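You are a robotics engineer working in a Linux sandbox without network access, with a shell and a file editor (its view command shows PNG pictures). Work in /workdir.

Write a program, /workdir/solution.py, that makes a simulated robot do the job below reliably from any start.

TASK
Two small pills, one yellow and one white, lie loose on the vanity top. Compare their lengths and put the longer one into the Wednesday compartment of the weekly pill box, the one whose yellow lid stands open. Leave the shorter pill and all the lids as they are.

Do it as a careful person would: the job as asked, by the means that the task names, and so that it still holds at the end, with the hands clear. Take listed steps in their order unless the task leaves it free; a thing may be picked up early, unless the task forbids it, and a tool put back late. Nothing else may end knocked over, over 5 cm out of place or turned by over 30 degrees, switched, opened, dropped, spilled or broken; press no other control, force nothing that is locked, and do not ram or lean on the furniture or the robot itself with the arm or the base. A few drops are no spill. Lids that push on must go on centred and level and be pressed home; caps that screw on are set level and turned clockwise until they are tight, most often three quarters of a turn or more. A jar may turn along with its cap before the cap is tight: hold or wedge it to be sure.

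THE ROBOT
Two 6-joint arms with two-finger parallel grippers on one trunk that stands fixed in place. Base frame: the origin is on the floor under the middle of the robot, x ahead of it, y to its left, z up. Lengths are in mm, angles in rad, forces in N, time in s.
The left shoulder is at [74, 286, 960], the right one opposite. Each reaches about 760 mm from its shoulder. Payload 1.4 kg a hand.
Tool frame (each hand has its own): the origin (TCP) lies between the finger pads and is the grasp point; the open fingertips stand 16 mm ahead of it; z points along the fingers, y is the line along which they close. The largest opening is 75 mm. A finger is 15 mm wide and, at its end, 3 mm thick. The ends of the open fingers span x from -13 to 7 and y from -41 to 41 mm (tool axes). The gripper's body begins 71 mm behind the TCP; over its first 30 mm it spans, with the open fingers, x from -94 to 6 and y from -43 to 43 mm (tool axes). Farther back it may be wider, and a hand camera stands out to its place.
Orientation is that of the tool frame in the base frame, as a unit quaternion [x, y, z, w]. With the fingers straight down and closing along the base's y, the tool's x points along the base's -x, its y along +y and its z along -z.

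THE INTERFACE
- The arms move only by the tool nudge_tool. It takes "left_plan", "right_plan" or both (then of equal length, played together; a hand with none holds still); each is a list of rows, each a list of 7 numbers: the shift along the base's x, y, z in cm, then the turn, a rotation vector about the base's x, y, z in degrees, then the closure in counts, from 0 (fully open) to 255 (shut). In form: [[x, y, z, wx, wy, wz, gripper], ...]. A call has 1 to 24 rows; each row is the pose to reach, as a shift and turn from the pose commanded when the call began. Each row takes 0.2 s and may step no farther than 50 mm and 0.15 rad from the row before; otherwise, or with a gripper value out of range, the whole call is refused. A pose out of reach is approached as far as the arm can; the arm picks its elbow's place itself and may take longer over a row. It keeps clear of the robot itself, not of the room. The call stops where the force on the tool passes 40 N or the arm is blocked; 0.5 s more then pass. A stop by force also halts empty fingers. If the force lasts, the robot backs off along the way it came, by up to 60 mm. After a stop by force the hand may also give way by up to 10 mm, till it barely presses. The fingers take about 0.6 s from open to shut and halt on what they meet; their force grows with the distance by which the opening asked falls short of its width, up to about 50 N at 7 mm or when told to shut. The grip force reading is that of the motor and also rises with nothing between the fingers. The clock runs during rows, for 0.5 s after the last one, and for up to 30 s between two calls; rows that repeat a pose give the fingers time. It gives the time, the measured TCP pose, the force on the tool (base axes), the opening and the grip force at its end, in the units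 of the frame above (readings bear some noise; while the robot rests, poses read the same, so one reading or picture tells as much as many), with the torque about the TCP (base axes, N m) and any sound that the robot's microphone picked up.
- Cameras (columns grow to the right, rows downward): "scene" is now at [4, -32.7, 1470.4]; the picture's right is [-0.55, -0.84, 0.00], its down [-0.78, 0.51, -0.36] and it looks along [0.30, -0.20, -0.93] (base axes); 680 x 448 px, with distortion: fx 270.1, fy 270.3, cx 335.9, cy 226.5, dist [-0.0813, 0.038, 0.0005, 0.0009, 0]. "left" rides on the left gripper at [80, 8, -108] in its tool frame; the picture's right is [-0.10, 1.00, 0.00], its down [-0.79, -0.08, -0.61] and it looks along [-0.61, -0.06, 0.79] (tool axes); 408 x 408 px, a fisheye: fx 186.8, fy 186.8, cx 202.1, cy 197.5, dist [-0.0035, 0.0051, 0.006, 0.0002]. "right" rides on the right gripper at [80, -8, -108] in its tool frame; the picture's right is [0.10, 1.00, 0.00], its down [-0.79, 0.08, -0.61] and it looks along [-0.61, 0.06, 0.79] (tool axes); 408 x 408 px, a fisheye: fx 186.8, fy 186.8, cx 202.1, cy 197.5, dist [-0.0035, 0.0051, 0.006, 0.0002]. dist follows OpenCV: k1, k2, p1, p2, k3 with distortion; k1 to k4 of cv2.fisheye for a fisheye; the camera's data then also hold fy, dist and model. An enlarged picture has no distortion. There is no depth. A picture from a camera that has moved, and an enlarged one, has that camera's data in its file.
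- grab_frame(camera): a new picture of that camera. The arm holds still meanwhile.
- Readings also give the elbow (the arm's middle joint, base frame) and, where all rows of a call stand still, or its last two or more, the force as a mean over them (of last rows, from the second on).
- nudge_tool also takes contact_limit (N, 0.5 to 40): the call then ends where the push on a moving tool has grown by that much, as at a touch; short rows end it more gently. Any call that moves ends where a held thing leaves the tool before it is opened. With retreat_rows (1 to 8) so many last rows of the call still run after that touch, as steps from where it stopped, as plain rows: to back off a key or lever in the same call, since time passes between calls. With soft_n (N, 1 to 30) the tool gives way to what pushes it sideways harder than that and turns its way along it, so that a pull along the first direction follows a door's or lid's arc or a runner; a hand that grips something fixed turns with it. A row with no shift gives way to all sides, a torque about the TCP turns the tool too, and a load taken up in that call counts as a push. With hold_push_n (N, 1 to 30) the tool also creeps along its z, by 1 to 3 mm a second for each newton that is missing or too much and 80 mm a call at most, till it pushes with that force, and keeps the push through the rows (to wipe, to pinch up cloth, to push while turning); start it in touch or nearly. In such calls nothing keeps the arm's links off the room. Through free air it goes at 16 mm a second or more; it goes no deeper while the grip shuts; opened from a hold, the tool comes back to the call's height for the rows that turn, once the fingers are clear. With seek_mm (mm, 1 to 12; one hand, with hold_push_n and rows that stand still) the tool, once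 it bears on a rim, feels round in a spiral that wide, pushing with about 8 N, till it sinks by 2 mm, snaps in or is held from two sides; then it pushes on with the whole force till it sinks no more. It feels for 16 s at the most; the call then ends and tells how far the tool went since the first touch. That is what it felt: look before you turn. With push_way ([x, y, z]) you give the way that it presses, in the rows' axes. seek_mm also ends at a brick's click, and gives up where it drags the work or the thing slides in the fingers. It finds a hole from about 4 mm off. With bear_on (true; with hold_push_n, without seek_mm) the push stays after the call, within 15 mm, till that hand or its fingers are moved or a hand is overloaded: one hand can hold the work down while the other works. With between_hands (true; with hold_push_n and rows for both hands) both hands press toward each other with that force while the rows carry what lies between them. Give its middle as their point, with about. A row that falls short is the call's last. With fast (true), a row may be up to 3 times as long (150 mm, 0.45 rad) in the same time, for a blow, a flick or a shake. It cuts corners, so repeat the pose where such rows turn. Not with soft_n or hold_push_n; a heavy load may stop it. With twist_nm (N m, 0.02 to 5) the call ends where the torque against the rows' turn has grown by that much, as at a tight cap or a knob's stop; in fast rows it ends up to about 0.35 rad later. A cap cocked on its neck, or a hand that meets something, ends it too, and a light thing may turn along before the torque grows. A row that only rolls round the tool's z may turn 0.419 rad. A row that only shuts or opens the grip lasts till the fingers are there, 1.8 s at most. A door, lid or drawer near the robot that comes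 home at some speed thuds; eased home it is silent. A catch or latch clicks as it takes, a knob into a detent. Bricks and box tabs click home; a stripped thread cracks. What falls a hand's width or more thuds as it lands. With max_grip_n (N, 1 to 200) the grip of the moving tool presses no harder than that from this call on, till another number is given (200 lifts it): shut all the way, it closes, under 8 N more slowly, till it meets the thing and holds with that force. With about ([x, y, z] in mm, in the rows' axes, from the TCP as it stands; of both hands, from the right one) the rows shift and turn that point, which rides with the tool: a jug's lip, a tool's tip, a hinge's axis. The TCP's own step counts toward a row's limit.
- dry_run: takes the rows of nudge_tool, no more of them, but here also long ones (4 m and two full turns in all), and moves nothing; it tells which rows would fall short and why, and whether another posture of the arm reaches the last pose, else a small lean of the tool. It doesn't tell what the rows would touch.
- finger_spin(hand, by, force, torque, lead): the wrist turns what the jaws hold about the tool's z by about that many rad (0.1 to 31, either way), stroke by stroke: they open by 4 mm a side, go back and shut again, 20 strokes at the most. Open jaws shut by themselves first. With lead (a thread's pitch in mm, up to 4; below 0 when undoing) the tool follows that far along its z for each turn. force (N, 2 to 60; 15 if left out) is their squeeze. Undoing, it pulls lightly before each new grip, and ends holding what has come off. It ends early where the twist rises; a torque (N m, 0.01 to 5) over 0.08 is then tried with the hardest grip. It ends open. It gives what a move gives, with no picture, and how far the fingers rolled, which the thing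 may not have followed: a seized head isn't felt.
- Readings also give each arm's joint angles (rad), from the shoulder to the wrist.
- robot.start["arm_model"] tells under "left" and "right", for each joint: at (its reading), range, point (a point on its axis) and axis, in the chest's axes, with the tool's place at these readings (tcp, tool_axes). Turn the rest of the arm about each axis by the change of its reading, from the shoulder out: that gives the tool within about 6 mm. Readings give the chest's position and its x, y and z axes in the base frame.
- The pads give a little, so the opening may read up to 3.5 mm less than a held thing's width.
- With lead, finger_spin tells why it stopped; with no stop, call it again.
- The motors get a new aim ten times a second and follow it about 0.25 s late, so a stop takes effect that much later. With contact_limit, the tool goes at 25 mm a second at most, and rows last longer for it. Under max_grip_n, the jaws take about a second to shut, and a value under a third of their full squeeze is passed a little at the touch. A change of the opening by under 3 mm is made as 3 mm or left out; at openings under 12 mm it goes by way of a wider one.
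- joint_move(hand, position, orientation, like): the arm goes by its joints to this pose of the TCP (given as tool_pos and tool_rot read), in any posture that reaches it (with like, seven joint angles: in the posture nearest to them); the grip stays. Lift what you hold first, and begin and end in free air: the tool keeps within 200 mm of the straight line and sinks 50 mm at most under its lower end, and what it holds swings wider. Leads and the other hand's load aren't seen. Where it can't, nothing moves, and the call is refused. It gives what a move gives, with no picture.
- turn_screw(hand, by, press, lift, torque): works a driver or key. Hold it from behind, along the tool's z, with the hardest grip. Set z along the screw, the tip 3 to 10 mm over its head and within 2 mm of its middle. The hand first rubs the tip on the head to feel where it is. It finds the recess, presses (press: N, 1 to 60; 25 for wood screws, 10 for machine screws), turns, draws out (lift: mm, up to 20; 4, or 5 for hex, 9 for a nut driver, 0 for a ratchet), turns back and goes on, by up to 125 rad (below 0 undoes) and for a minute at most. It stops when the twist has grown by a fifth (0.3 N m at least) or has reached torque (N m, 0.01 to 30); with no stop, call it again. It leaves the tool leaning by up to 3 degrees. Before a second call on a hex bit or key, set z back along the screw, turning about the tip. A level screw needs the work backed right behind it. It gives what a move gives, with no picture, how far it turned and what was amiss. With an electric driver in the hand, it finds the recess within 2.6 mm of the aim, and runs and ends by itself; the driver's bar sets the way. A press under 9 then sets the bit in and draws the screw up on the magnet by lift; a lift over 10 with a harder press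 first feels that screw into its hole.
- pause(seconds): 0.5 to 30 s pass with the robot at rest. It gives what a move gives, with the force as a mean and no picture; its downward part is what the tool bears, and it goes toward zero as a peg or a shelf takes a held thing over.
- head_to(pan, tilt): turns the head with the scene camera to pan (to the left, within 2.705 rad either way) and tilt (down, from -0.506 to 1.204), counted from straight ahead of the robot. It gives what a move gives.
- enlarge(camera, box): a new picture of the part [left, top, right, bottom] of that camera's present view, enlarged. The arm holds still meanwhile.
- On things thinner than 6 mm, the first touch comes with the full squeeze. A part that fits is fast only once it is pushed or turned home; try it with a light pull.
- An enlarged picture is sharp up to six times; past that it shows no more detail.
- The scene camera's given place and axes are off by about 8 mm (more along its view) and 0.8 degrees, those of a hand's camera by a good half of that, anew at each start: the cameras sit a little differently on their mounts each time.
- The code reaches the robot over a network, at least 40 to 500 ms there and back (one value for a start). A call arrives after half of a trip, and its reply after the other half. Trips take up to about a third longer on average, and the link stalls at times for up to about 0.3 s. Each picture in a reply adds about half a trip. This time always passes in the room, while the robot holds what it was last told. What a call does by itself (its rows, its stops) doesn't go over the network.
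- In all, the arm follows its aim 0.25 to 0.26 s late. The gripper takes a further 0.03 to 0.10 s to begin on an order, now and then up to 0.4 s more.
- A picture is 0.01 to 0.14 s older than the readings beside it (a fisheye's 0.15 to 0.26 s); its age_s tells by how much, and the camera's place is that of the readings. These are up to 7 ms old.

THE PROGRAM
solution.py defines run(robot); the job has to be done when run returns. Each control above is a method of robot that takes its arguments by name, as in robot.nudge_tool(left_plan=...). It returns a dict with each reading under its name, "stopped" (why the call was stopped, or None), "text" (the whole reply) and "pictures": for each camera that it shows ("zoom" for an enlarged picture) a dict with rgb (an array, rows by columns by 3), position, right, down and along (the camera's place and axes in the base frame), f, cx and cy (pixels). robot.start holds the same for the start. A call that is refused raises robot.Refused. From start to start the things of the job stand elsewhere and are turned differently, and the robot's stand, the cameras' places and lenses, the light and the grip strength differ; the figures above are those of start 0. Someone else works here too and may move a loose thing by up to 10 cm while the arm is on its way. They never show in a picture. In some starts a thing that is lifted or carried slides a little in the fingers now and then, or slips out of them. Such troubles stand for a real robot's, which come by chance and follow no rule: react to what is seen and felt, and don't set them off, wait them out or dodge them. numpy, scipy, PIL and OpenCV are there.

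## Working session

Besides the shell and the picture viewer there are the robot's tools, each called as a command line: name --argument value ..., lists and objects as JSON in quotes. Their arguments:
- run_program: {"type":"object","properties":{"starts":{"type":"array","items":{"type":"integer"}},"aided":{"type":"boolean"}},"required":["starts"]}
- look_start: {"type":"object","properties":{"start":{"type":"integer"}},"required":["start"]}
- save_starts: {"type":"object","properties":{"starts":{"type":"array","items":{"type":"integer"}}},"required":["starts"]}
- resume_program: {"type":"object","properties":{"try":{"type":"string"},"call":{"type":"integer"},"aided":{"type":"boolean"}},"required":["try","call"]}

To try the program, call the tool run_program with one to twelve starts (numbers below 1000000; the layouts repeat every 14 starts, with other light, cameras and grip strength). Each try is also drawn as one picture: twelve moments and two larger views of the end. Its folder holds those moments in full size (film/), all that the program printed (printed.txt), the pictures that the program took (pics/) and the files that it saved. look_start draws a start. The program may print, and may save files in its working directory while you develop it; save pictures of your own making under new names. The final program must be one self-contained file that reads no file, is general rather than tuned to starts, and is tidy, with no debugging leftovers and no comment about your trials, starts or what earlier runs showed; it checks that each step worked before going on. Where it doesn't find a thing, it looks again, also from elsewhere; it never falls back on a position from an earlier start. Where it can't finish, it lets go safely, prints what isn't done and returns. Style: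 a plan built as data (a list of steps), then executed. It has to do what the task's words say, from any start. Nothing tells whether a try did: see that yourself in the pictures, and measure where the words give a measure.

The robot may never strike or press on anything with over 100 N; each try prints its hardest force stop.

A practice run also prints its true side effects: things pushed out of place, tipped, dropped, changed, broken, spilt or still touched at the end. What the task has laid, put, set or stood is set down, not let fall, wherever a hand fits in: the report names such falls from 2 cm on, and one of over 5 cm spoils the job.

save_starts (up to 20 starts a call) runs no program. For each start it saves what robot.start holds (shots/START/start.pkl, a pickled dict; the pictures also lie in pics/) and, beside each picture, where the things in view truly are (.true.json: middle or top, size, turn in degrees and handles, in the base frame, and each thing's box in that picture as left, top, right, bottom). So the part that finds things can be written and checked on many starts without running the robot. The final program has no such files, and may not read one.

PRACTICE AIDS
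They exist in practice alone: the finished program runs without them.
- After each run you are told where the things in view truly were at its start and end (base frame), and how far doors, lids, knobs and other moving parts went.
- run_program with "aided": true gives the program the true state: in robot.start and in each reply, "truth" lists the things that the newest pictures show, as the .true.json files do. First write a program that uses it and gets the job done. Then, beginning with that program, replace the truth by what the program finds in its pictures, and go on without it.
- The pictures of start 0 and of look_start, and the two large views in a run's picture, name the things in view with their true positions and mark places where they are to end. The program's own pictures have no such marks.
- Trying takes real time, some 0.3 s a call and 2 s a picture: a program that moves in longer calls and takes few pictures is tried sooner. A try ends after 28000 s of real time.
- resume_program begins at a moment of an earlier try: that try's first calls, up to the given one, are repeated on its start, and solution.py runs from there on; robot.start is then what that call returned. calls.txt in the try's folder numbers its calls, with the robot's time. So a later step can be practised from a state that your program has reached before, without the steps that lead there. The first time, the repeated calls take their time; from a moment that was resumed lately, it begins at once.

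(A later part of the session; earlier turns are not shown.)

run_program --starts '[1,2,5,6,7,9,11,12,13]' --aided true

```text
start 1: the program ran to its end; ended at 8 s after 9 calls; force stops 0; side effects: none; picture: runs/005_start1/film.png
truly, at the start (base frame, mm): Wednesday well top [438.0, -4.0, 802.0], turned 33.0 degrees; Monday lid middle [395.0, -33.0, 824.0], turned to -0.0 degrees (shut 0.0, open 125.0); Wednesday lid middle [420.0, 24.0, 842.0], turned to 120.0 degrees (shut 0.0, open 125.0); Tuesday lid middle [417.0, -19.0, 824.0], turned to -0.0 degrees (shut 0.0, open 125.0); Thursday lid middle [460.0, 10.0, 824.0], turned to -0.0 degrees (shut 0.0, open 125.0); pill box middle [460.0, 10.0, 811.0], turned 33.0 degrees; Friday lid middle [482.0, 24.0, 824.0], turned to -0.0 degrees (shut 0.0, open 125.0); Saturday lid middle [504.0, 38.0, 824.0], turned to -0.0 degrees (shut 0.0, open 125.0); Sunday lid middle [526.0, 52.0, 824.0], turned to -0.0 degrees (shut 0.0, open 125.0); nail brush middle [686.0, -237.0, 817.0], turned -78.0 degrees; sponge middle [670.0, 13.0, 816.0]
truly, at the end (base frame, mm): fish oil capsule middle [416.0, -119.0, 803.0], turned -170.0 degrees; Wednesday well top [438.0, -4.0, 802.0], turned 33.0 degrees
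truly, parts that move: Monday lid turns from 0 (shut) to 125 (open) degrees: -0 at the start, -0 to -0 on the way, -0 at the end; Wednesday lid turns from 0 (shut) to 125 (open) degrees: 120 at the start, 120 to 120 on the way, 120 at the end; Tuesday lid turns from 0 (shut) to 125 (open) degrees: -0 at the start, -0 to -0 on the way, -0 at the end; Thursday lid turns from 0 (shut) to 125 (open) degrees: -0 at the start, -0 to -0 on the way, -0 at the end; Friday lid turns from 0 (shut) to 125 (open) degrees: -0 at the start, -0 to -0 on the way, -0 at the end; Saturday lid turns from 0 (shut) to 125 (open) degrees: -0 at the start, -0 to -0 on the way, -0 at the end; Sunday lid turns from 0 (shut) to 125 (open) degrees: -0 at the start, -0 to -0 on the way, -0 at the end

start 2: the program ran to its end; ended at 5 s after 9 calls; force stops 0; side effects: none; picture: runs/005_start2/film.png
truly, at the start (base frame, mm): Wednesday well top [441.0, -31.0, 802.0], turned 0.0 degrees; Monday lid middle [389.0, -32.0, 824.0], turned to -0.0 degrees (shut 0.0, open 125.0); Wednesday lid middle [441.0, 2.0, 842.0], turned to 120.0 degrees (shut 0.0, open 125.0); Tuesday lid middle [415.0, -32.0, 824.0], turned to -0.0 degrees (shut 0.0, open 125.0); Thursday lid middle [467.0, -31.0, 824.0], turned to -0.0 degrees (shut 0.0, open 125.0); pill box middle [467.0, -30.0, 811.0], turned 0.0 degrees; Friday lid middle [493.0, -31.0, 824.0], turned to -0.0 degrees (shut 0.0, open 125.0); Saturday lid middle [519.0, -31.0, 824.0], turned to -0.0 degrees (shut 0.0, open 125.0); Sunday lid middle [545.0, -31.0, 824.0], turned to -0.0 degrees (shut 0.0, open 125.0); nail brush middle [617.0, -303.0, 817.0], turned -86.0 degrees; toothbrush middle [673.0, -222.0, 808.0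], turned 1.0 degrees; toothbrush middle [676.0, -182.0, 808.0], turned -12.0 degrees; dental drawer middle [509.0, -385.0, 650.0], slid to 0.0 (shut 0.0, open 380.0); sponge middle [636.0, -53.0, 816.0]; comb middle [653.0, -491.0, 802.0], turned -1.0 degrees
truly, at the end (base frame, mm): fish oil capsule middle [403.0, -159.0, 803.0], turned -49.0 degrees; Wednesday well top [441.0, -31.0, 802.0], turned 0.0 degrees; vitamin tablet middle [410.0, -116.0, 802.0], turned -94.0 degrees; nail brush middle [617.0, -303.0, 817.0], turned -86.0 degrees
truly, parts that move: Monday lid turns from 0 (shut) to 125 (open) degrees: -0 at the start, -0 to -0 on the way, -0 at the end; Wednesday lid turns from 0 (shut) to 125 (open) degrees: 120 at the start, 120 to 120 on the way, 120 at the end; Tuesday lid turns from 0 (shut) to 125 (open) degrees: -0 at the start, -0 to -0 on the way, -0 at the end; Thursday lid turns from 0 (shut) to 125 (open) degrees: -0 at the start, -0 to -0 on the way, -0 at the end; Friday lid turns from 0 (shut) to 125 (open) degrees: -0 at the start, -0 to -0 on the way, -0 at the end; Saturday lid turns from 0 (shut) to 125 (open) degrees: -0 at the start, -0 to -0 on the way, -0 at the end; Sunday lid turns from 0 (shut) to 125 (open) degrees: -0 at the start, -0 to -0 on the way, -0 at the end; dental drawer slides from 0 (shut) to 380 (open) mm: 0 at the start, 0 to 0 on the way, 0 at the end

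start 5: the program ran to its end; ended at 4 s after 9 calls; force stops 0; side effects: none; picture: runs/005_start5/film.png
truly, at the start (base frame, mm): Wednesday well top [490.0, -5.0, 802.0], turned 1.0 degrees; Monday lid middle [438.0, -7.0, 824.0], turned to -0.0 degrees (shut 0.0, open 125.0); Wednesday lid middle [489.0, 28.0, 842.0], turned to 120.0 degrees (shut 0.0, open 125.0); Tuesday lid middle [464.0, -6.0, 824.0], turned to -0.0 degrees (shut 0.0, open 125.0); Thursday lid middle [516.0, -5.0, 824.0], turned to -0.0 degrees (shut 0.0, open 125.0); pill box middle [516.0, -4.0, 811.0], turned 1.0 degrees; Friday lid middle [542.0, -4.0, 824.0], turned to -0.0 degrees (shut 0.0, open 125.0); Saturday lid middle [568.0, -4.0, 824.0], turned to -0.0 degrees (shut 0.0, open 125.0); Sunday lid middle [594.0, -3.0, 824.0], turned to -0.0 degrees (shut 0.0, open 125.0); sponge middle [681.0, -42.0, 816.0]
truly, at the end (base frame, mm): Wednesday well top [490.0, -5.0, 802.0], turned 1.0 degrees; vitamin tablet middle [463.0, -127.0, 802.0], turned -88.0 degrees
truly, parts that move: Monday lid turns from 0 (shut) to 125 (open) degrees: -0 at the start, -0 to -0 on the way, -0 at the end; Wednesday lid turns from 0 (shut) to 125 (open) degrees: 120 at the start, 120 to 120 on the way, 120 at the end; Tuesday lid turns from 0 (shut) to 125 (open) degrees: -0 at the start, -0 to -0 on the way, -0 at the end; Thursday lid turns from 0 (shut) to 125 (open) degrees: -0 at the start, -0 to -0 on the way, -0 at the end; Friday lid turns from 0 (shut) to 125 (open) degrees: -0 at the start, -0 to -0 on the way, -0 at the end; Saturday lid turns from 0 (shut) to 125 (open) degrees: -0 at the start, -0 to -0 on the way, -0 at the end; Sunday lid turns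 from 0 (shut) to 125 (open) degrees: -0 at the start, -0 to -0 on the way, -0 at the end

start 6: the program ran to its end; ended at 5 s after 9 calls; force stops 0; side effects: none; picture: runs/005_start6/film.png
truly, at the start (base frame, mm): Wednesday well top [473.0, -1.0, 802.0], turned 73.0 degrees; Wednesday lid middle [442.0, 8.0, 842.0], turned to 120.0 degrees (shut 0.0, open 125.0); Thursday lid middle [482.0, 23.0, 824.0], turned to -0.0 degrees (shut 0.0, open 125.0); Tuesday lid middle [467.0, -26.0, 824.0], turned to -0.0 degrees (shut 0.0, open 125.0); Friday lid middle [490.0, 48.0, 824.0], turned to -0.0 degrees (shut 0.0, open 125.0); Monday lid middle [459.0, -51.0, 824.0], turned to -0.0 degrees (shut 0.0, open 125.0); Saturday lid middle [497.0, 73.0, 824.0], turned to -0.0 degrees (shut 0.0, open 125.0); pill box middle [481.0, 23.0, 811.0], turned 73.0 degrees; Sunday lid middle [505.0, 98.0, 824.0], turned to -0.0 degrees (shut 0.0, open 125.0); nail brush middle [623.0, -284.0, 817.0], turned -81.0 degrees; toothbrush middle [671.0, -198.0, 808.0], turned 6.0 degrees; sponge middle [617.0, -34.0, 816.0]; toothbrush middle [670.0, -158.0, 808.0], turned -7.0 degrees; grooming drawer middle [511.0, 113.0, 650.0], slid to 0.0 (shut 0.0, open 380.0); dental drawer middle [524.0, -377.0, 650.0], slid to 0.0 (shut 0.0, open 380.0)
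truly, at the end (base frame, mm): fish oil capsule middle [434.0, -161.0, 803.0], turned -24.0 degrees; Wednesday well top [473.0, -1.0, 802.0], turned 73.0 degrees; vitamin tablet middle [399.0, -120.0, 802.0], turned -89.0 degrees; Sunday lid middle [505.0, 98.0, 824.0], turned to -0.0 degrees (shut 0.0, open 125.0)
truly, parts that move: Wednesday lid turns from 0 (shut) to 125 (open) degrees: 120 at the start, 120 to 120 on the way, 120 at the end; Thursday lid turns from 0 (shut) to 125 (open) degrees: -0 at the start, -0 to -0 on the way, -0 at the end; Tuesday lid turns from 0 (shut) to 125 (open) degrees: -0 at the start, -0 to -0 on the way, -0 at the end; Friday lid turns from 0 (shut) to 125 (open) degrees: -0 at the start, -0 to -0 on the way, -0 at the end; Monday lid turns from 0 (shut) to 125 (open) degrees: -0 at the start, -0 to -0 on the way, -0 at the end; Saturday lid turns from 0 (shut) to 125 (open) degrees: -0 at the start, -0 to -0 on the way, -0 at the end; Sunday lid turns from 0 (shut) to 125 (open) degrees: -0 at the start, -0 to -0 on the way, -0 at the end; grooming drawer slides from 0 (shut) to 380 (open) mm: 0 at the start, 0 to 0 on the way, 0 at the end

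start 7: the program ran to its end; ended at 6 s after 9 calls; force stops 0; side effects: none; picture: runs/005_start7/film.png
truly, at the start (base frame, mm): Wednesday well top [600.0, -31.0, 802.0], turned 115.0 degrees; Wednesday lid middle [570.0, -45.0, 842.0], turned to 120.0 degrees (shut 0.0, open 125.0); Sunday lid middle [557.0, 64.0, 824.0], turned to -0.0 degrees (shut 0.0, open 125.0); Saturday lid middle [568.0, 40.0, 824.0], turned to -0.0 degrees (shut 0.0, open 125.0); Friday lid middle [579.0, 17.0, 824.0], turned to -0.0 degrees (shut 0.0, open 125.0); Thursday lid middle [590.0, -7.0, 824.0], turned to -0.0 degrees (shut 0.0, open 125.0); pill box middle [589.0, -7.0, 811.0], turned 115.0 degrees; Tuesday lid middle [612.0, -54.0, 824.0], turned to -0.0 degrees (shut 0.0, open 125.0); Monday lid middle [623.0, -78.0, 824.0], turned to -0.0 degrees (shut 0.0, open 125.0); sponge middle [698.0, 108.0, 816.0]; grooming drawer middle [579.0, 245.0, 650.0], slid to 0.0 (shut 0.0, open 380.0)
truly, at the end (base frame, mm): Wednesday well top [600.0, -31.0, 802.0], turned 115.0 degrees
truly, parts that move: Wednesday lid turns from 0 (shut) to 125 (open) degrees: 120 at the start, 120 to 120 on the way, 120 at the end; Sunday lid turns from 0 (shut) to 125 (open) degrees: -0 at the start, -0 to -0 on the way, -0 at the end; Saturday lid turns from 0 (shut) to 125 (open) degrees: -0 at the start, -0 to -0 on the way, -0 at the end; Friday lid turns from 0 (shut) to 125 (open) degrees: -0 at the start, -0 to -0 on the way, -0 at the end; Thursday lid turns from 0 (shut) to 125 (open) degrees: -0 at the start, -0 to -0 on the way, -0 at the end; Tuesday lid turns from 0 (shut) to 125 (open) degrees: -0 at the start, -0 to -0 on the way, -0 at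 the end; Monday lid turns from 0 (shut) to 125 (open) degrees: -0 at the start, -0 to -0 on the way, -0 at the end; grooming drawer slides from 0 (shut) to 380 (open) mm: 0 at the start, 0 to 0 on the way, 0 at the end

start 9: the program ran to its end; ended at 5 s after 9 calls; force stops 0; side effects: none; picture: runs/005_start9/film.png
truly, at the start (base frame, mm): Wednesday well top [499.0, 6.0, 802.0], turned 176.0 degrees; Sunday lid middle [395.0, 13.0, 824.0], turned to -0.0 degrees (shut 0.0, open 125.0); Saturday lid middle [421.0, 12.0, 824.0], turned to -0.0 degrees (shut 0.0, open 125.0); Friday lid middle [447.0, 10.0, 824.0], turned to -0.0 degrees (shut 0.0, open 125.0); Thursday lid middle [473.0, 8.0, 824.0], turned to -0.0 degrees (shut 0.0, open 125.0); Wednesday lid middle [496.0, -27.0, 842.0], turned to 120.0 degrees (shut 0.0, open 125.0); pill box middle [473.0, 7.0, 811.0], turned 176.0 degrees; Tuesday lid middle [525.0, 5.0, 824.0], turned to -0.0 degrees (shut 0.0, open 125.0); Monday lid middle [550.0, 3.0, 824.0], turned to -0.0 degrees (shut 0.0, open 125.0); sponge middle [666.0, -24.0, 816.0]; nail brush middle [674.0, -274.0, 817.0], turned -80.0 degrees
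truly, at the end (base frame, mm): fish oil capsule middle [462.0, -87.0, 803.0], turned 144.0 degrees; Wednesday well top [499.0, 6.0, 802.0], turned 176.0 degrees; vitamin tablet middle [449.0, -111.0, 802.0], turned -88.0 degrees
truly, parts that move: Sunday lid turns from 0 (shut) to 125 (open) degrees: -0 at the start, -0 to -0 on the way, -0 at the end; Saturday lid turns from 0 (shut) to 125 (open) degrees: -0 at the start, -0 to -0 on the way, -0 at the end; Friday lid turns from 0 (shut) to 125 (open) degrees: -0 at the start, -0 to -0 on the way, -0 at the end; Thursday lid turns from 0 (shut) to 125 (open) degrees: -0 at the start, -0 to -0 on the way, -0 at the end; Wednesday lid turns from 0 (shut) to 125 (open) degrees: 120 at the start, 120 to 120 on the way, 120 at the end; Tuesday lid turns from 0 (shut) to 125 (open) degrees: -0 at the start, -0 to -0 on the way, -0 at the end; Monday lid turns from 0 (shut) to 125 (open) degrees: -0 at the start, -0 to -0 on the way, -0 at the end

start 11: the program ran to its end; ended at 5 s after 9 calls; force stops 0; side effects: none; picture: runs/005_start11/film.png
truly, at the start (base frame, mm): Wednesday well top [498.0, -131.0, 802.0], turned 105.0 degrees; Wednesday lid middle [466.0, -139.0, 842.0], turned to 120.0 degrees (shut 0.0, open 125.0); Monday lid middle [512.0, -181.0, 824.0], turned to -0.0 degrees (shut 0.0, open 125.0); Tuesday lid middle [505.0, -156.0, 824.0], turned to -0.0 degrees (shut 0.0, open 125.0); Thursday lid middle [492.0, -106.0, 824.0], turned to -0.0 degrees (shut 0.0, open 125.0); pill box middle [491.0, -106.0, 811.0], turned 105.0 degrees; Friday lid middle [485.0, -81.0, 824.0], turned to -0.0 degrees (shut 0.0, open 125.0); Saturday lid middle [479.0, -55.0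, 824.0], turned to -0.0 degrees (shut 0.0, open 125.0); Sunday lid middle [472.0, -30.0, 824.0], turned to -0.0 degrees (shut 0.0, open 125.0); nail brush middle [610.0, -345.0, 817.0], turned -88.0 degrees; toothbrush middle [668.0, -265.0, 808.0], turned -1.0 degrees; toothbrush middle [673.0, -226.0, 808.0], turned -14.0 degrees; sponge middle [636.0, -96.0, 816.0]; dental drawer middle [499.0, -423.0, 650.0], slid to 0.0 (shut 0.0, open 380.0)
truly, at the end (base frame, mm): fish oil capsule middle [303.0, -163.0, 803.0], turned -66.0 degrees; Wednesday well top [498.0, -131.0, 802.0], turned 105.0 degrees; vitamin tablet middle [409.0, -153.0, 802.0], turned -96.0 degrees; Wednesday lid middle [466.0, -139.0, 842.0], turned to 120.0 degrees (shut 0.0, open 125.0); Monday lid middle [512.0, -181.0, 824.0], turned to -0.0 degrees (shut 0.0, open 125.0); Tuesday lid middle [505.0, -156.0, 824.0], turned to -0.0 degrees (shut 0.0, open 125.0); nail brush middle [610.0, -345.0, 817.0], turned -88.0 degrees; Thursday lid middle [492.0, -106.0, 824.0], turned to -0.0 degrees (shut 0.0, open 125.0)
truly, parts that move: Wednesday lid turns from 0 (shut) to 125 (open) degrees: 120 at the start, 120 to 120 on the way, 120 at the end; Monday lid turns from 0 (shut) to 125 (open) degrees: -0 at the start, -0 to -0 on the way, -0 at the end; Tuesday lid turns from 0 (shut) to 125 (open) degrees: -0 at the start, -0 to -0 on the way, -0 at the end; Thursday lid turns from 0 (shut) to 125 (open) degrees: -0 at the start, -0 to -0 on the way, -0 at the end; Friday lid turns from 0 (shut) to 125 (open) degrees: -0 at the start, -0 to -0 on the way, -0 at the end; Saturday lid turns from 0 (shut) to 125 (open) degrees: -0 at the start, -0 to -0 on the way, -0 at the end; Sunday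 lid turns from 0 (shut) to 125 (open) degrees: -0 at the start, -0 to -0 on the way, -0 at the end; dental drawer slides from 0 (shut) to 380 (open) mm: 0 at the start, 0 to 0 on the way, 0 at the end

start 12: the program ran to its end; ended at 7 s after 9 calls; force stops 0; side effects: none; picture: runs/005_start12/film.png
truly, at the start (base frame, mm): Wednesday well top [445.0, 46.0, 802.0], turned -92.0 degrees; Tuesday lid middle [445.0, 72.0, 824.0], turned to -0.0 degrees (shut 0.0, open 125.0); Monday lid middle [446.0, 98.0, 824.0], turned to -0.0 degrees (shut 0.0, open 125.0); Thursday lid middle [443.0, 20.0, 824.0], turned to -0.0 degrees (shut 0.0, open 125.0); Friday lid middle [443.0, -6.0, 824.0], turned to -0.0 degrees (shut 0.0, open 125.0); Wednesday lid middle [478.0, 45.0, 842.0], turned to 120.0 degrees (shut 0.0, open 125.0); pill box middle [444.0, 20.0, 811.0], turned -92.0 degrees; Sunday lid middle [441.0, -58.0, 824.0], turned to -0.0 degrees (shut 0.0, open 125.0); Saturday lid middle [442.0, -32.0, 824.0], turned to -0.0 degrees (shut 0.0, open 125.0); sponge middle [652.0, 17.0, 816.0]; nail brush middle [677.0, -231.0, 817.0], turned -76.0 degrees
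truly, at the end (base frame, mm): fish oil capsule middle [426.0, -137.0, 803.0], turned -158.0 degrees; Wednesday well top [445.0, 46.0, 802.0], turned -92.0 degrees; Monday lid middle [446.0, 98.0, 824.0], turned to -0.0 degrees (shut 0.0, open 125.0); Tuesday lid middle [445.0, 72.0, 824.0], turned to -0.0 degrees (shut 0.0, open 125.0); vitamin tablet middle [441.0, -85.0, 802.0], turned -84.0 degrees
truly, parts that move: Tuesday lid turns from 0 (shut) to 125 (open) degrees: -0 at the start, -0 to -0 on the way, -0 at the end; Monday lid turns from 0 (shut) to 125 (open) degrees: -0 at the start, -0 to -0 on the way, -0 at the end; Thursday lid turns from 0 (shut) to 125 (open) degrees: -0 at the start, -0 to -0 on the way, -0 at the end; Friday lid turns from 0 (shut) to 125 (open) degrees: -0 at the start, -0 to -0 on the way, -0 at the end; Wednesday lid turns from 0 (shut) to 125 (open) degrees: 120 at the start, 120 to 120 on the way, 120 at the end; Sunday lid turns from 0 (shut) to 125 (open) degrees: -0 at the start, -0 to -0 on the way, -0 at the end; Saturday lid turns from 0 (shut) to 125 (open) degrees: -0 at the start, -0 to -0 on the way, -0 at the end

start 13: the program ran to its end; ended at 7 s after 9 calls; force stops 0; side effects: none; picture: runs/005_start13/film.png
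truly, at the start (base frame, mm): Wednesday well top [511.0, 56.0, 802.0], turned -97.0 degrees; Sunday lid middle [497.0, -47.0, 824.0], turned to -0.0 degrees (shut 0.0, open 125.0); Monday lid middle [517.0, 108.0, 824.0], turned to -0.0 degrees (shut 0.0, open 125.0); Saturday lid middle [501.0, -21.0, 824.0], turned to -0.0 degrees (shut 0.0, open 125.0); Tuesday lid middle [514.0, 82.0, 824.0], turned to -0.0 degrees (shut 0.0, open 125.0); Friday lid middle [504.0, 5.0, 824.0], turned to -0.0 degrees (shut 0.0, open 125.0); Thursday lid middle [507.0, 30.0, 824.0], turned to -0.0 degrees (shut 0.0, open 125.0); Wednesday lid middle [544.0, 52.0, 842.0], turned to 120.0 degrees (shut 0.0, open 125.0); pill box middle [508.0, 30.0, 811.0], turned -97.0 degrees
truly, at the end (base frame, mm): fish oil capsule middle [407.0, 57.0, 803.0], turned -45.0 degrees; Wednesday well top [511.0, 56.0, 802.0], turned -97.0 degrees
truly, parts that move: Sunday lid turns from 0 (shut) to 125 (open) degrees: -0 at the start, -0 to -0 on the way, -0 at the end; Monday lid turns from 0 (shut) to 125 (open) degrees: -0 at the start, -0 to -0 on the way, -0 at the end; Saturday lid turns from 0 (shut) to 125 (open) degrees: -0 at the start, -0 to -0 on the way, -0 at the end; Tuesday lid turns from 0 (shut) to 125 (open) degrees: -0 at the start, -0 to -0 on the way, -0 at the end; Friday lid turns from 0 (shut) to 125 (open) degrees: -0 at the start, -0 to -0 on the way, -0 at the end; Thursday lid turns from 0 (shut) to 125 (open) degrees: -0 at the start, -0 to -0 on the way, -0 at the end; Wednesday lid turns from 0 (shut) to 125 (open) degrees: 120 at the start, 120 to 120 on the way, 120 at the end
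```

```bash
cd /workdir; python3 - <<'EOF'
import pickle,glob,re
from PIL import Image
W=Image.new('RGB',(680*3,449*3))
i=0
for d in sorted(glob.glob('runs/00[2-5]_start*/log.pkl'),key=lambda s:int(re.search(r'start(\d+)',s)[1])):
    log=pickle.load(open(d,'rb'))
    seen={}
    for tag,r in log:
        for t in r.get('truth',[]): seen[t['name']]=t
    print(d[5:-8],[(n[:4],seen[n]['centre'][:2],seen[n]['size'],seen[n]['yaw']) for n in ('fish oil capsule','vitamin tablet','pill box') if n in seen])
    if '005' in d:
        W.paste(Image.fromarray([r for t,r in log if t=='zoom'][0]['pictures']['zoom']['rgb']),(680*(i%3),449*(i//3))); i+=1
W.resize((1530,1010)).save('pics/a.png')
EOF
```

```text
002_start0 [('fish', [366.0, -163.0], [14.0, 7.0, 6.0], 13.0), ('vita', [464.0, -177.0], [9.0, 9.0, 4.0], -94.0), ('pill', [479.0, -59.0], [184.0, 42.0, 22.0], -46.0)]
005_start1 [('fish', [416.0, -119.0], [14.0, 7.0, 6.0], -170.0), ('pill', [460.0, 10.0], [184.0, 42.0, 22.0], 33.0)]
005_start2 [('fish', [403.0, -159.0], [14.0, 7.0, 6.0], -49.0), ('vita', [410.0, -116.0], [9.0, 9.0, 4.0], -94.0), ('pill', [467.0, -30.0], [184.0, 42.0, 22.0], 0.0)]
003_start3 [('fish', [464.0, -136.0], [14.0, 7.0, 6.0], 57.0), ('vita', [466.0, -123.0], [9.0, 9.0, 4.0], -93.0), ('pill', [532.0, -190.0], [184.0, 42.0, 22.0], -99.0)]
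003_start4 [('fish', [378.0, -198.0], [14.0, 7.0, 6.0], 152.0), ('vita', [382.0, -186.0], [9.0, 9.0, 4.0], -97.0), ('pill', [455.0, -81.0], [184.0, 42.0, 22.0], 78.0)]
005_start5 [('fish', [585.0, -71.0], [14.0, 7.0, 6.0], -162.0), ('vita', [463.0, -127.0], [9.0, 9.0, 4.0], -88.0), ('pill', [516.0, -4.0], [184.0, 42.0, 22.0], 1.0)]
005_start6 [('fish', [434.0, -161.0], [14.0, 7.0, 6.0], -24.0), ('vita', [399.0, -120.0], [9.0, 9.0, 4.0], -89.0), ('pill', [481.0, 23.0], [184.0, 42.0, 22.0], 73.0)]
005_start7 [('fish', [498.0, 227.0], [14.0, 7.0, 6.0], 59.0), ('pill', [589.0, -7.0], [184.0, 42.0, 22.0], 115.0)]
004_start8 [('fish', [387.0, -9.0], [14.0, 7.0, 6.0], 33.0), ('vita', [411.0, -96.0], [9.0, 9.0, 4.0], -87.0), ('pill', [481.0, -115.0], [184.0, 42.0, 22.0], -98.0)]
005_start9 [('fish', [462.0, -87.0], [14.0, 7.0, 6.0], 144.0), ('vita', [449.0, -111.0], [9.0, 9.0, 4.0], -88.0), ('pill', [473.0, 7.0], [184.0, 42.0, 22.0], 176.0)]
004_start10 [('fish', [303.0, -100.0], [14.0, 7.0, 6.0], -134.0), ('vita', [398.0, -97.0], [9.0, 9.0, 4.0], -94.0), ('pill', [386.0, -49.0], [184.0, 42.0, 22.0], 179.0)]
005_start11 [('fish', [303.0, -163.0], [14.0, 7.0, 6.0], -66.0), ('vita', [409.0, -153.0], [9.0, 9.0, 4.0], -96.0), ('pill', [491.0, -106.0], [184.0, 42.0, 22.0], 105.0)]
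005_start12 [('fish', [426.0, -137.0], [14.0, 7.0, 6.0], -158.0), ('vita', [441.0, -85.0], [9.0, 9.0, 4.0], -84.0), ('pill', [444.0, 20.0], [184.0, 42.0, 22.0], -92.0)]
005_start13 [('fish', [407.0, 57.0], [14.0, 7.0, 6.0], -45.0), ('pill', [508.0, 30.0], [184.0, 42.0, 22.0], -97.0)]
```

View /workdir/pics/a.png

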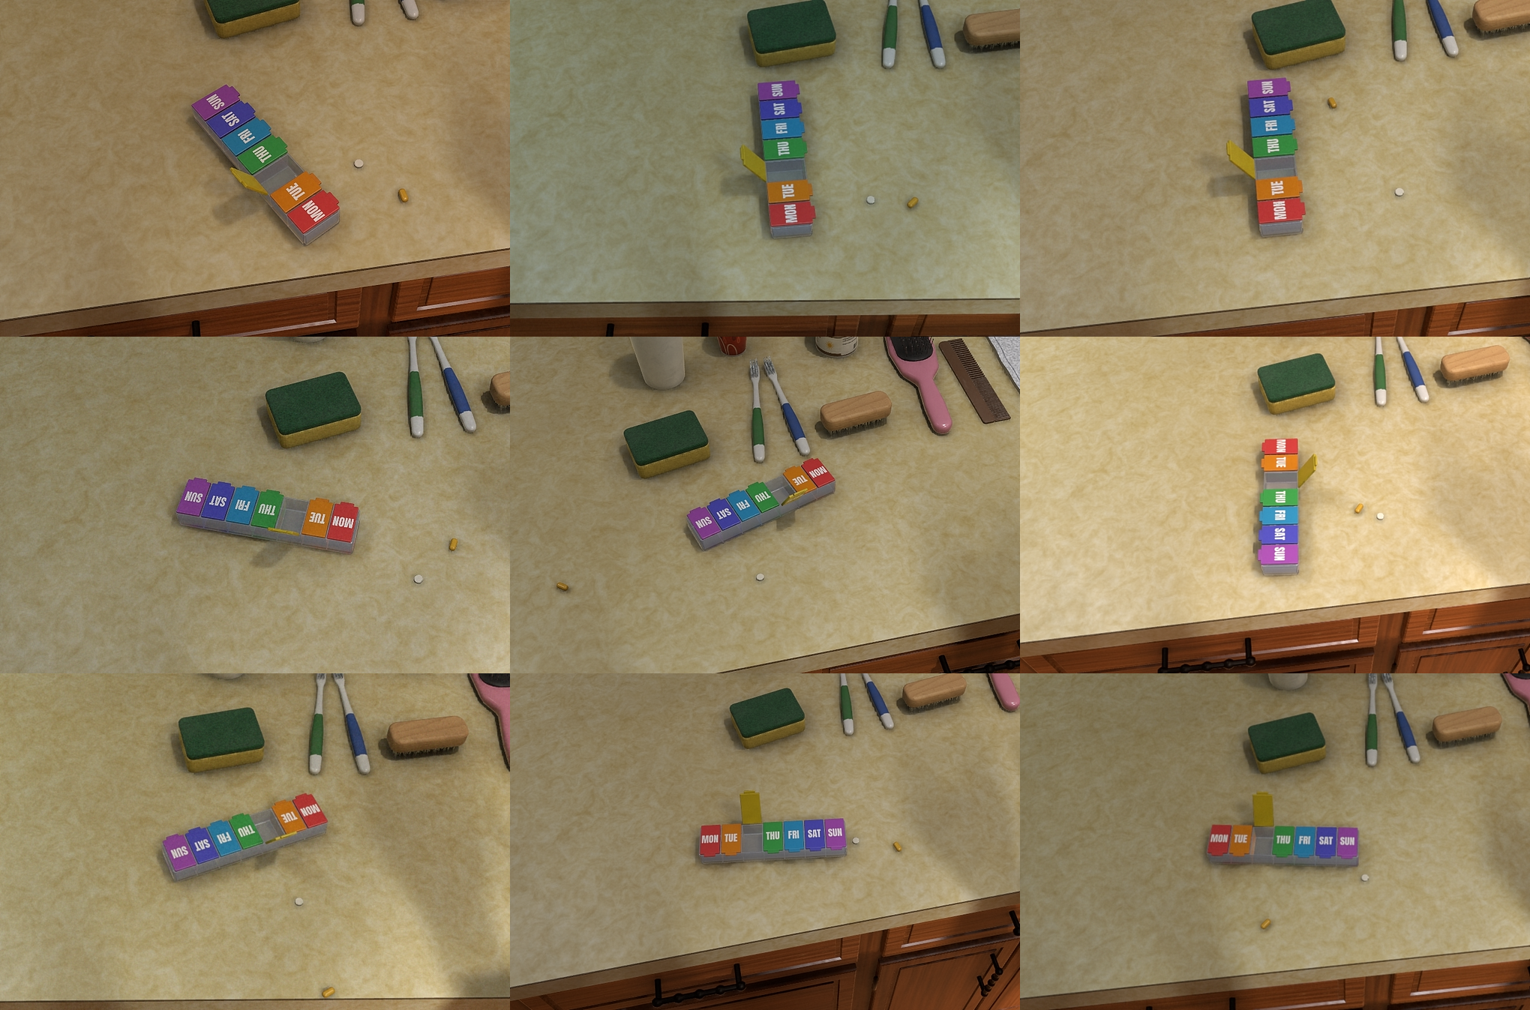

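```bash
cd /workdir; mkdir -p dev; cat > dev/kin.py <<'EOF'
import numpy as np
from scipy.spatial.transform import Rotation as Rot
class Kin:
    def __init__(s, model, chest):
        use=[i for i,r in enumerate(model['range']) if r[1]>r[0]]
        s.use=use
        s.q0=np.array(model['at'])[use]; s.lim=np.array(model['range'])[use]
        s.pt=np.array(model['point'])[use]+chest; ax=np.array(model['axis'])[use]; s.ax=ax/np.linalg.norm(ax,axis=1)[:,None]
        s.p0=np.array(model['tcp'])+chest; s.R0=Rot.from_matrix(np.array(model['tool_axes']).T).as_matrix()
    def fk(s,q):
        R=np.eye(3); t=np.zeros(3); A=[];P=[]
        Rs=Rot.from_rotvec(s.ax*(q-s.q0)[:,None]).as_matrix()
        for Ri,a,p in zip(Rs,s.ax,s.pt):
            A.append(R@a); P.append(R@p+t)
            t=t+R@(p-Ri@p); R=R@Ri
        p=R@s.p0+t; A=np.array(A)
        return p,R@s.R0,np.vstack([np.cross(A,p-np.array(P)).T,A.T*200])
    def ik(s,p,R,q=None):
        q=s.q0.copy() if q is None else q.copy()
        for _ in range(60):
            pp,RR,J=s.fk(q)
            e=np.r_[p-pp,200*Rot.from_matrix(R@RR.T).as_rotvec()]
            if np.linalg.norm(e)<0.05: return q
            d=np.linalg.solve(J.T@J+25*np.eye(6),J.T@e)
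            q=np.clip(q+d*min(1,0.4/np.abs(d).max()),s.lim[:,0],s.lim[:,1])
        return None
EOF
python3 - <<'EOF'
import sys; sys.path.insert(0,'dev')
from kin import *
import pickle
d=pickle.load(open('shots/0/start.pkl','rb'))
K={h:Kin(d['arm_model'][h],np.array(d['chest position'])) for h in('left','right')}
for s in (1,7,13):
    e=pickle.load(open(f'shots/{s}/start.pkl','rb'))
    for h in K: print(K[h].fk(np.array(e[h+'_joint angles'])[K[h].use])[0].round(1), e[h+'_tool_pos'])
R0=np.diag([-1.,1,-1])
k=K['right']
print('max radial reach of fingertip at z=802 (elbow<=2.8), by yaw relative to radial, and outward tilt')
for yaw in (0,30,60,90,110):
    row=[]
    for tilt in (0,10,15,20,25,30,40):
        R=Rot.from_euler('y',-tilt,degrees=True).as_matrix()@Rot.from_euler('z',yaw,degrees=True).as_matrix()@R0
        best=None;q=None
        for r in range(350,760,5):
            q2=k.ik(np.array([60+r,-300,802.])-16*R[:,2],R,q)
            if q2 is None or q2[2]<0.3: 
                if best: break
                continue
            q=q2;best=r
        row.append((best,q.round(1).tolist() if tilt==0 else None) if tilt==0 else best)
    print(yaw,row)
EOF
```

```text
[ 256.3   95.6 1012.8] [256.4, 96.0, 1013.2]
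[ 298.2 -146.2 1012.3] [298.1, -146.1, 1012.6]
[ 319.4  233.9 1013.1] [319.3, 234.1, 1013.2]
[ 270.8  -44.9 1012.5] [270.2, -44.9, 1012.9]
[ 279.5  183.6 1012.6] [279.6, 183.7, 1012.7]
[ 260.6  -82.2 1013.3] [261.0, -82.0, 1013.3]
max radial reach of fingertip at z=802 (elbow<=2.8), by yaw relative to radial, and outward tilt
0 [(480, [0.0, 1.3, 0.4, 1.4, 1.6, 0.0]), 525, 545, 570, 595, 615, 660]
30 [(485, [0.0, 1.3, 0.5, 1.4, 1.6, -0.5]), 530, 555, 575, 600, 620, 665]
60 [(500, [0.1, 1.3, 0.5, 1.4, 1.6, -1.0]), 545, 570, 590, 615, 635, 675]
90 [(520, [0.1, 1.2, 0.5, 1.4, 1.6, -1.5]), 565, 590, 615, 635, 655, 695]
110 [(535, [0.1, 1.2, 0.5, 1.4, 1.6, -1.8]), 585, 605, 630, 650, 670, 705]
```

```bash
cd /workdir; cat > dev/base.py <<'EOF'
import numpy as np, pickle, json, cv2
from scipy.spatial.transform import Rotation as Rot
def proj(p, P):
    d = np.asarray(P, float) - p['position']
    x, y, z = d @ p['right'], d @ p['down'], d @ p['along']
    if p.get('model') == 'fisheye':
        r = np.hypot(x, y); th = np.arctan2(r, z); k = p['dist']
        s = th*(1+k[0]*th**2+k[1]*th**4+k[2]*th**6+k[3]*th**8)/np.maximum(r,1e-9)
        return np.stack([p['cx']+p['f']*x*s, p['cy']+p['fy']*y*s],-1)
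    x, y = x/z, y/z
    s = 1
    if 'dist' in p:
        k = p['dist']; r2 = x*x+y*y; s = 1+k[0]*r2+k[1]*r2*r2
    return np.stack([p['cx']+p['f']*x*s, p['cy']+p.get('fy',p['f'])*y*s],-1)
R0=np.diag([-1.,1,-1])
def Rz(a): return Rot.from_euler('z',a,degrees=True).as_matrix()
def Ry(a): return Rot.from_euler('y',a,degrees=True).as_matrix()
def Rx(a): return Rot.from_euler('x',a,degrees=True).as_matrix()
class B:
    def __init__(s, robot):
        s.robot=robot; s.r=robot.start; s.log=[('start',robot.start)]; s.grip={'left':0,'right':0}
    def keep(s,tag,r):
        s.log.append((tag,r))
        if 'left_tool_pos' in r: s.r=r
        return r
    def pose(s,h): return np.array(s.r[h+'_tool_pos']), Rot.from_quat(s.r[h+'_tool_rot']).as_matrix()
    def move(s,h,p=None,R=None,grip=None,step=30,hold=1,tag='move',**kw):
        p0,Ra=s.pose(h)
        d=np.zeros(3) if p is None else np.array(p)-p0
        w=np.zeros(3) if R is None else Rot.from_matrix(R@Ra.T).as_rotvec()
        return s.shift(h,d,w,grip,step,hold,tag,**kw)
    def shift(s,h,d,w=np.zeros(3),grip=None,step=30,hold=1,tag='shift',**kw):
        d=np.array(d,float)
        if grip is not None: s.grip[h]=grip
        n=int(min(24-hold,max(1,np.ceil(np.linalg.norm(d)/step),np.ceil(np.linalg.norm(w)/0.12))))
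        rows=[[*(d*f/10),*np.degrees(w*f),s.grip[h]] for f in list(np.arange(1,n+1)/n)+[1]*hold]
        r=s.keep(tag,s.robot.nudge_tool(**{h+'_plan':[[float(v) for v in x] for x in rows]},**kw))
        print(tag,h,'d',d.round(1),'->',r[h+'_tool_pos'],'F',r[h+'_wrist_force'],'gap',r[h+'_finger_gap'],r[h+'_grip_force'],r['stopped'])
        return r
    def grab(s,c,tag='grab'): return s.keep(tag,s.robot.grab_frame(camera=c))['pictures'][c]
    def zoom(s,c,pic,P,hw,hh=None,tag='zoom'):
        u,v=proj(pic,P); hh=hh or hw
        return s.keep(tag,s.robot.enlarge(camera=c,box=[int(u-hw),int(v-hh),int(u+hw),int(v+hh)]))['pictures']['zoom']
    def save(s): pickle.dump(s.log,open('log.pkl','wb'))
EOF
cat dev/base.py > solution.py; cat >> solution.py <<'EOF'
def run(robot):
    b=B(robot)
    b.move('left',[400,140,1000]); b.move('right',[370,-90,1060])
    def shots():
        p,R=b.pose('right')
        pic=b.grab('left'); b.zoom('left',pic,p-20*R[:,2]-15*R[:,0],45)
        pic=b.grab('right'); b.zoom('right',pic,p+10*R[:,2],70)
    shots()
    b.move('right',grip=230,hold=4); shots()
    b.move('right',[370,-90,1060],Rz(-80)@R0); shots()
    b.move('right',grip=255,hold=4); shots()
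    b.move('right',grip=170,hold=4); shots()
    b.move('right',[370,-90,1060],Rz(0)@R0)
    b.keep('head',robot.head_to(pan=-0.1,tilt=0.9))
    b.move('left',[280,380,1013])
    b.move('right',[400,-100,1100],Rz(-14)@Ry(-45)@R0)
    p,R=b.pose('right');pic=b.grab('scene'); b.zoom('scene',pic,p-50*R[:,2],85,56)
    b.move('right',[400,-100,1100],Rz(60)@R0)
    p,R=b.pose('right');pic=b.grab('scene'); b.zoom('scene',pic,p-50*R[:,2],85,56)
    b.save()
EOF
```

```text
(no output)
```

run_program --starts '[9]'

```text
start 9: the program crashed; ended at 3 s after 4 calls; force stops 0; side effects: none; picture: runs/006_start9/film.png
truly, at the start (base frame, mm): Wednesday well top [499.0, 6.0, 802.0], turned 176.0 degrees; Sunday lid middle [395.0, 13.0, 824.0], turned to -0.0 degrees (shut 0.0, open 125.0); Saturday lid middle [421.0, 12.0, 824.0], turned to -0.0 degrees (shut 0.0, open 125.0); Friday lid middle [447.0, 10.0, 824.0], turned to -0.0 degrees (shut 0.0, open 125.0); Thursday lid middle [473.0, 8.0, 824.0], turned to -0.0 degrees (shut 0.0, open 125.0); Wednesday lid middle [496.0, -27.0, 842.0], turned to 120.0 degrees (shut 0.0, open 125.0); pill box middle [473.0, 7.0, 811.0], turned 176.0 degrees; Tuesday lid middle [525.0, 5.0, 824.0], turned to -0.0 degrees (shut 0.0, open 125.0); Monday lid middle [550.0, 3.0, 824.0], turned to -0.0 degrees (shut 0.0, open 125.0); sponge middle [666.0, -24.0, 816.0]; nail brush middle [674.0, -274.0, 817.0], turned -80.0 degrees
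truly, at the end (base frame, mm): Wednesday well top [499.0, 6.0, 802.0], turned 176.0 degrees; Sunday lid middle [395.0, 13.0, 824.0], turned to -0.0 degrees (shut 0.0, open 125.0); Saturday lid middle [421.0, 12.0, 824.0], turned to -0.0 degrees (shut 0.0, open 125.0); Friday lid middle [447.0, 10.0, 824.0], turned to -0.0 degrees (shut 0.0, open 125.0); Thursday lid middle [473.0, 8.0, 824.0], turned to -0.0 degrees (shut 0.0, open 125.0); pill box middle [473.0, 7.0, 811.0], turned 176.0 degrees; Wednesday lid middle [496.0, -27.0, 842.0], turned to 120.0 degrees (shut 0.0, open 125.0); Tuesday lid middle [525.0, 5.0, 824.0], turned to -0.0 degrees (shut 0.0, open 125.0); Monday lid middle [550.0, 3.0, 824.0], turned to -0.0 degrees (shut 0.0, open 125.0); sponge middle [666.0, -24.0, 816.0]; grooming drawer middle [559.0, 122.0, 650.0], slid to 0.0 (shut 0.0, open 380.0); nail brush middle [674.0, -274.0, 817.0], turned -80.0 degrees
truly, parts that move: Sunday lid turns from 0 (shut) to 125 (open) degrees: -0 at the start, -0 to -0 on the way, -0 at the end; Saturday lid turns from 0 (shut) to 125 (open) degrees: -0 at the start, -0 to -0 on the way, -0 at the end; Friday lid turns from 0 (shut) to 125 (open) degrees: -0 at the start, -0 to -0 on the way, -0 at the end; Thursday lid turns from 0 (shut) to 125 (open) degrees: -0 at the start, -0 to -0 on the way, -0 at the end; Wednesday lid turns from 0 (shut) to 125 (open) degrees: 120 at the start, 120 to 120 on the way, 120 at the end; Tuesday lid turns from 0 (shut) to 125 (open) degrees: -0 at the start, -0 to -0 on the way, -0 at the end; Monday lid turns from 0 (shut) to 125 (open) degrees: -0 at the start, -0 to -0 on the way, -0 at the end; grooming drawer slides from 0 (shut) to 380 (open) mm: 0 at the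 start, 0 to 0 on the way, 0 at the end
move left d [138.8  66.2 -13.8] -> [374.0, 129.1, 1001.7] F [-4.8, 1.5, -2.1] gap 75.0 0.1 None
move right d [79.8 73.3 47.4] -> [312.5, -145.5, 1023.9] F [-3.2, -2.8, -2.3] gap 75.0 0.1 None
Traceback (most recent call last):
  File "solution.py", line 52, in run
    shots()
    ~~~~~^^
  File "solution.py", line 50, in shots
    pic=b.grab('left'); b.zoom('left',pic,p-20*R[:,2]-15*R[:,0],45)
                        ~~~~~~^^^^^^^^^^^^^^^^^^^^^^^^^^^^^^^^^^^^^
  File "solution.py", line 43, in zoom
    return s.keep(tag,s.robot.enlarge(camera=c,box=[int(u-hw),int(v-hh),int(u+hw),int(v+hh)]))['pictures']['zoom']
                      ~~~~~~~~~~~~~~~^^^^^^^^^^^^^^^^^^^^^^^^^^^^^^^^^^^^^^^^^^^^^^^^^^^^^^^^
Refused: -85 is not a number from 0 to 408
```

```bash
cd /workdir; cat runs/006_start9/calls.txt; python3 -c "
from PIL import Image
a=Image.open('runs/006_start9/film.png'); a.crop((0,600,1280,1000)).save('pics/a.png')"
```

```text
1 1.8 s nudge_tool
2 2.8 s nudge_tool
3 2.9 s grab_frame
```

View /workdir/pics/a.png

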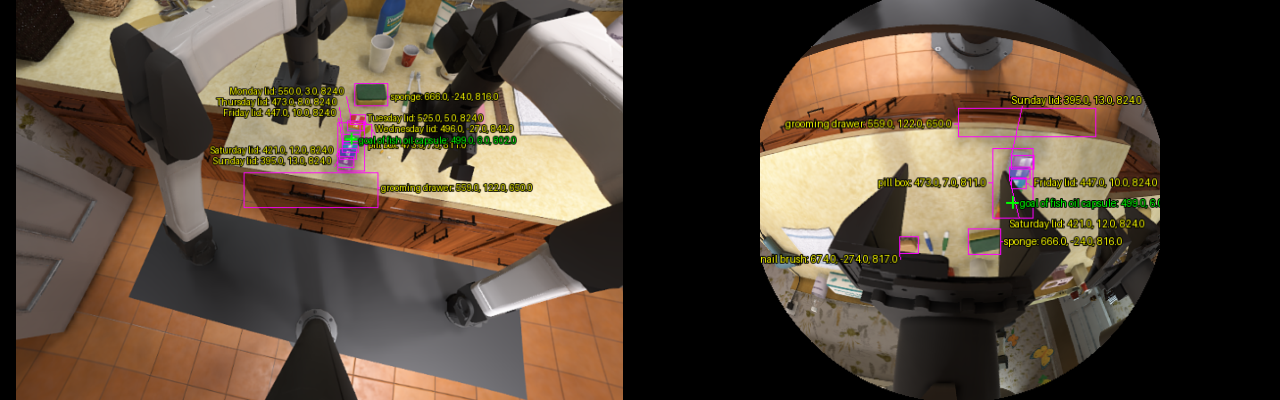

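```bash
cd /workdir; python3 - <<'EOF'
s=open('dev/base.py').read()
s=s.replace("""        return r
    def grab""","""        ex=[l for l in r['text'].split('\\n') if not l.startswith(('time_s','left_','right_','chest','head ','left joints','right joints'))]
        if ex: print('   ',ex)
        return r
    def grab""")
s=s.replace("u,v=proj(pic,P); hh=hh or hw","hh=hh or hw; H,W=pic['rgb'].shape[:2]; u,v=np.clip(proj(pic,P),[hw,hh],[W-hw,H-hh])")
s=s.replace("print(tag,h,'d'","print(tag,h,r['time_s'],'d'")
open('dev/base.py','w').write(s)
t=open('solution.py').read()
open('solution.py','w').write(s+t[t.index('def run'):])
EOF
```

```text
(no output)
```

run_program --starts '[9]' --aided true

```text
start 9: the program ran to its end; ended at 21 s after 35 calls; force stops 0; side effects: none; picture: runs/007_start9/film.png
truly, at the start (base frame, mm): Wednesday well top [499.0, 6.0, 802.0], turned 176.0 degrees; Sunday lid middle [395.0, 13.0, 824.0], turned to -0.0 degrees (shut 0.0, open 125.0); Saturday lid middle [421.0, 12.0, 824.0], turned to -0.0 degrees (shut 0.0, open 125.0); Friday lid middle [447.0, 10.0, 824.0], turned to -0.0 degrees (shut 0.0, open 125.0); Thursday lid middle [473.0, 8.0, 824.0], turned to -0.0 degrees (shut 0.0, open 125.0); Wednesday lid middle [496.0, -27.0, 842.0], turned to 120.0 degrees (shut 0.0, open 125.0); pill box middle [473.0, 7.0, 811.0], turned 176.0 degrees; Tuesday lid middle [525.0, 5.0, 824.0], turned to -0.0 degrees (shut 0.0, open 125.0); Monday lid middle [550.0, 3.0, 824.0], turned to -0.0 degrees (shut 0.0, open 125.0); sponge middle [666.0, -24.0, 816.0]; nail brush middle [674.0, -274.0, 817.0], turned -80.0 degrees
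truly, at the end (base frame, mm): Wednesday well top [499.0, 6.0, 802.0], turned 176.0 degrees; Wednesday lid middle [496.0, -27.0, 842.0], turned to 120.0 degrees (shut 0.0, open 125.0); Sunday lid middle [395.0, 13.0, 824.0], turned to -0.0 degrees (shut 0.0, open 125.0); Saturday lid middle [421.0, 12.0, 824.0], turned to -0.0 degrees (shut 0.0, open 125.0); Friday lid middle [447.0, 10.0, 824.0], turned to -0.0 degrees (shut 0.0, open 125.0); Thursday lid middle [473.0, 8.0, 824.0], turned to -0.0 degrees (shut 0.0, open 125.0); pill box middle [473.0, 7.0, 811.0], turned 176.0 degrees; Tuesday lid middle [525.0, 5.0, 824.0], turned to -0.0 degrees (shut 0.0, open 125.0); Monday lid middle [550.0, 3.0, 824.0], turned to -0.0 degrees (shut 0.0, open 125.0); sponge middle [666.0, -24.0, 816.0]; toothbrush middle [720.0, -147.0, 808.0], turned -6.0 degrees; nail brush middle [674.0, -274.0, 817.0], turned -80.0 degrees; toothbrush middle [722.0, -187.0, 808.0], turned 7.0 degrees
truly, parts that move: Sunday lid turns from 0 (shut) to 125 (open) degrees: -0 at the start, -0 to -0 on the way, -0 at the end; Saturday lid turns from 0 (shut) to 125 (open) degrees: -0 at the start, -0 to -0 on the way, -0 at the end; Friday lid turns from 0 (shut) to 125 (open) degrees: -0 at the start, -0 to -0 on the way, -0 at the end; Thursday lid turns from 0 (shut) to 125 (open) degrees: -0 at the start, -0 to -0 on the way, -0 at the end; Wednesday lid turns from 0 (shut) to 125 (open) degrees: 120 at the start, 120 to 120 on the way, 120 at the end; Tuesday lid turns from 0 (shut) to 125 (open) degrees: -0 at the start, -0 to -0 on the way, -0 at the end; Monday lid turns from 0 (shut) to 125 (open) degrees: -0 at the start, -0 to -0 on the way, -0 at the end; grooming drawer slides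 from 0 (shut) to 380 (open) mm: 0 at the start, 0 to 0 on the way, 0 at the end
move left 1.8 d [138.8  66.2 -13.8] -> [374.0, 129.1, 1001.7] F [-4.8, 1.5, -2.1] gap 75.0 0.1 None
    ['left hand out of reach, approached as far as the arm can: row 6 (row 6: joint 4 at its end (1 is at the shoulder); short by 27.0 mm and 0.0 rad)']
move right 2.8 d [79.8 73.3 47.4] -> [312.5, -145.5, 1023.9] F [-3.2, -2.8, -2.3] gap 75.0 0.1 None
    ['right hand out of reach, approached as far as the arm can: row 2 (row 2: joint 4 at its end (1 is at the shoulder); short by 28.0 mm and 0.0 rad)']
move right 5.3 d [0. 0. 0.] -> [312.2, -145.0, 1023.9] F [-0.7, -2.3, -0.8] gap 7.1 0.1 None
move right 6.8 d [57.8 55.  36.1] -> [315.5, -140.1, 1025.7] F [0.5, -0.1, 0.5] gap 7.1 0.1 None
    ['right hand out of reach, approached as far as the arm can: row 2 (row 2: joint 4 at its end (1 is at the shoulder); short by 9.0 mm and 0.122 rad)']
move right 8.9 d [0. 0. 0.] -> [315.3, -140.0, 1025.6] F [0.1, 0.7, -0.1] gap 0.0 38.4 None
move right 11.2 d [0. 0. 0.] -> [315.3, -139.9, 1025.6] F [-0.8, 0.0, 0.1] gap 25.1 0.2 None
move right 12.6 d [54.7 49.9 34.4] -> [316.7, -139.1, 1025.2] F [-3.9, -1.5, -3.0] gap 25.1 0.1 None
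    ['right hand out of reach, approached as far as the arm can: row 1 (row 1: joint 4 at its end (1 is at the shoulder); short by 25.0 mm and 0.035 rad)']
move left 16.5 d [-94.  250.9  11.3] -> [284.3, 381.6, 1010.7] F [0.3, 0.5, 0.1] gap 75.0 0.0 None
move right 18.6 d [83.3 39.2 74.8] -> [402.1, -98.5, 1095.5] F [2.5, 1.9, 0.6] gap 25.1 0.1 None
move right 20.9 d [-2.1 -1.5  4.5] -> [397.6, -100.7, 1100.9] F [-5.2, -2.9, -4.5] gap 25.1 0.1 None
    ['right hand out of reach, approached as far as the arm can: row 7 (row 7: joint 4 at its end (1 is at the shoulder); short by 2.0 mm and 0.052 rad)']
```

```bash
cd /workdir; cat > dev/sheet.py <<'EOF'
from PIL import Image, ImageDraw
import numpy as np
def sheet(ims,cols,path='/workdir/pics/a.png',labels=None,size=None,gamma=None):
    if gamma: ims=[(255*(np.asarray(i)/255.)**gamma).astype(np.uint8) for i in ims]
    ims=[Image.fromarray(i) if isinstance(i,np.ndarray) else i for i in ims]
    if size: ims=[i.resize((int(i.width*size/max(i.size)),int(i.height*size/max(i.size))),Image.LANCZOS) for i in ims]
    w=max(i.width for i in ims);h=max(i.height for i in ims)
    W=Image.new('RGB',(w*cols,h*((len(ims)+cols-1)//cols)))
    for k,i in enumerate(ims):
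        W.paste(i,(w*(k%cols),h*(k//cols)))
        if labels: ImageDraw.Draw(W).text((w*(k%cols)+3,h*(k//cols)+3),str(labels[k]),fill=(255,0,0))
    W.save(path)
EOF
python3 - <<'EOF'
import sys; sys.path.insert(0,'dev')
from sheet import *
import pickle
log=pickle.load(open('runs/007_start9/log.pkl','rb'))
z=[r['pictures']['zoom'] for t,r in log if t=='zoom']
print([(p['rgb'].shape,p['f']) for p in z])
sheet([z[i]['rgb'] for i in (0,1,3,4,7,9,10,11)],3,gamma=0.6,size=520)
EOF
```

```text
[((408, 408, 3), 334.9), ((408, 408, 3), 483.2), ((408, 408, 3), 334.9), ((408, 408, 3), 483.2), ((408, 408, 3), 331.9), ((408, 408, 3), 483.2), ((408, 408, 3), 331.9), ((408, 408, 3), 483.2), ((408, 408, 3), 331.9), ((408, 408, 3), 483.2), ((449, 680, 3), 1124.5), ((449, 680, 3), 1121.8)]
```

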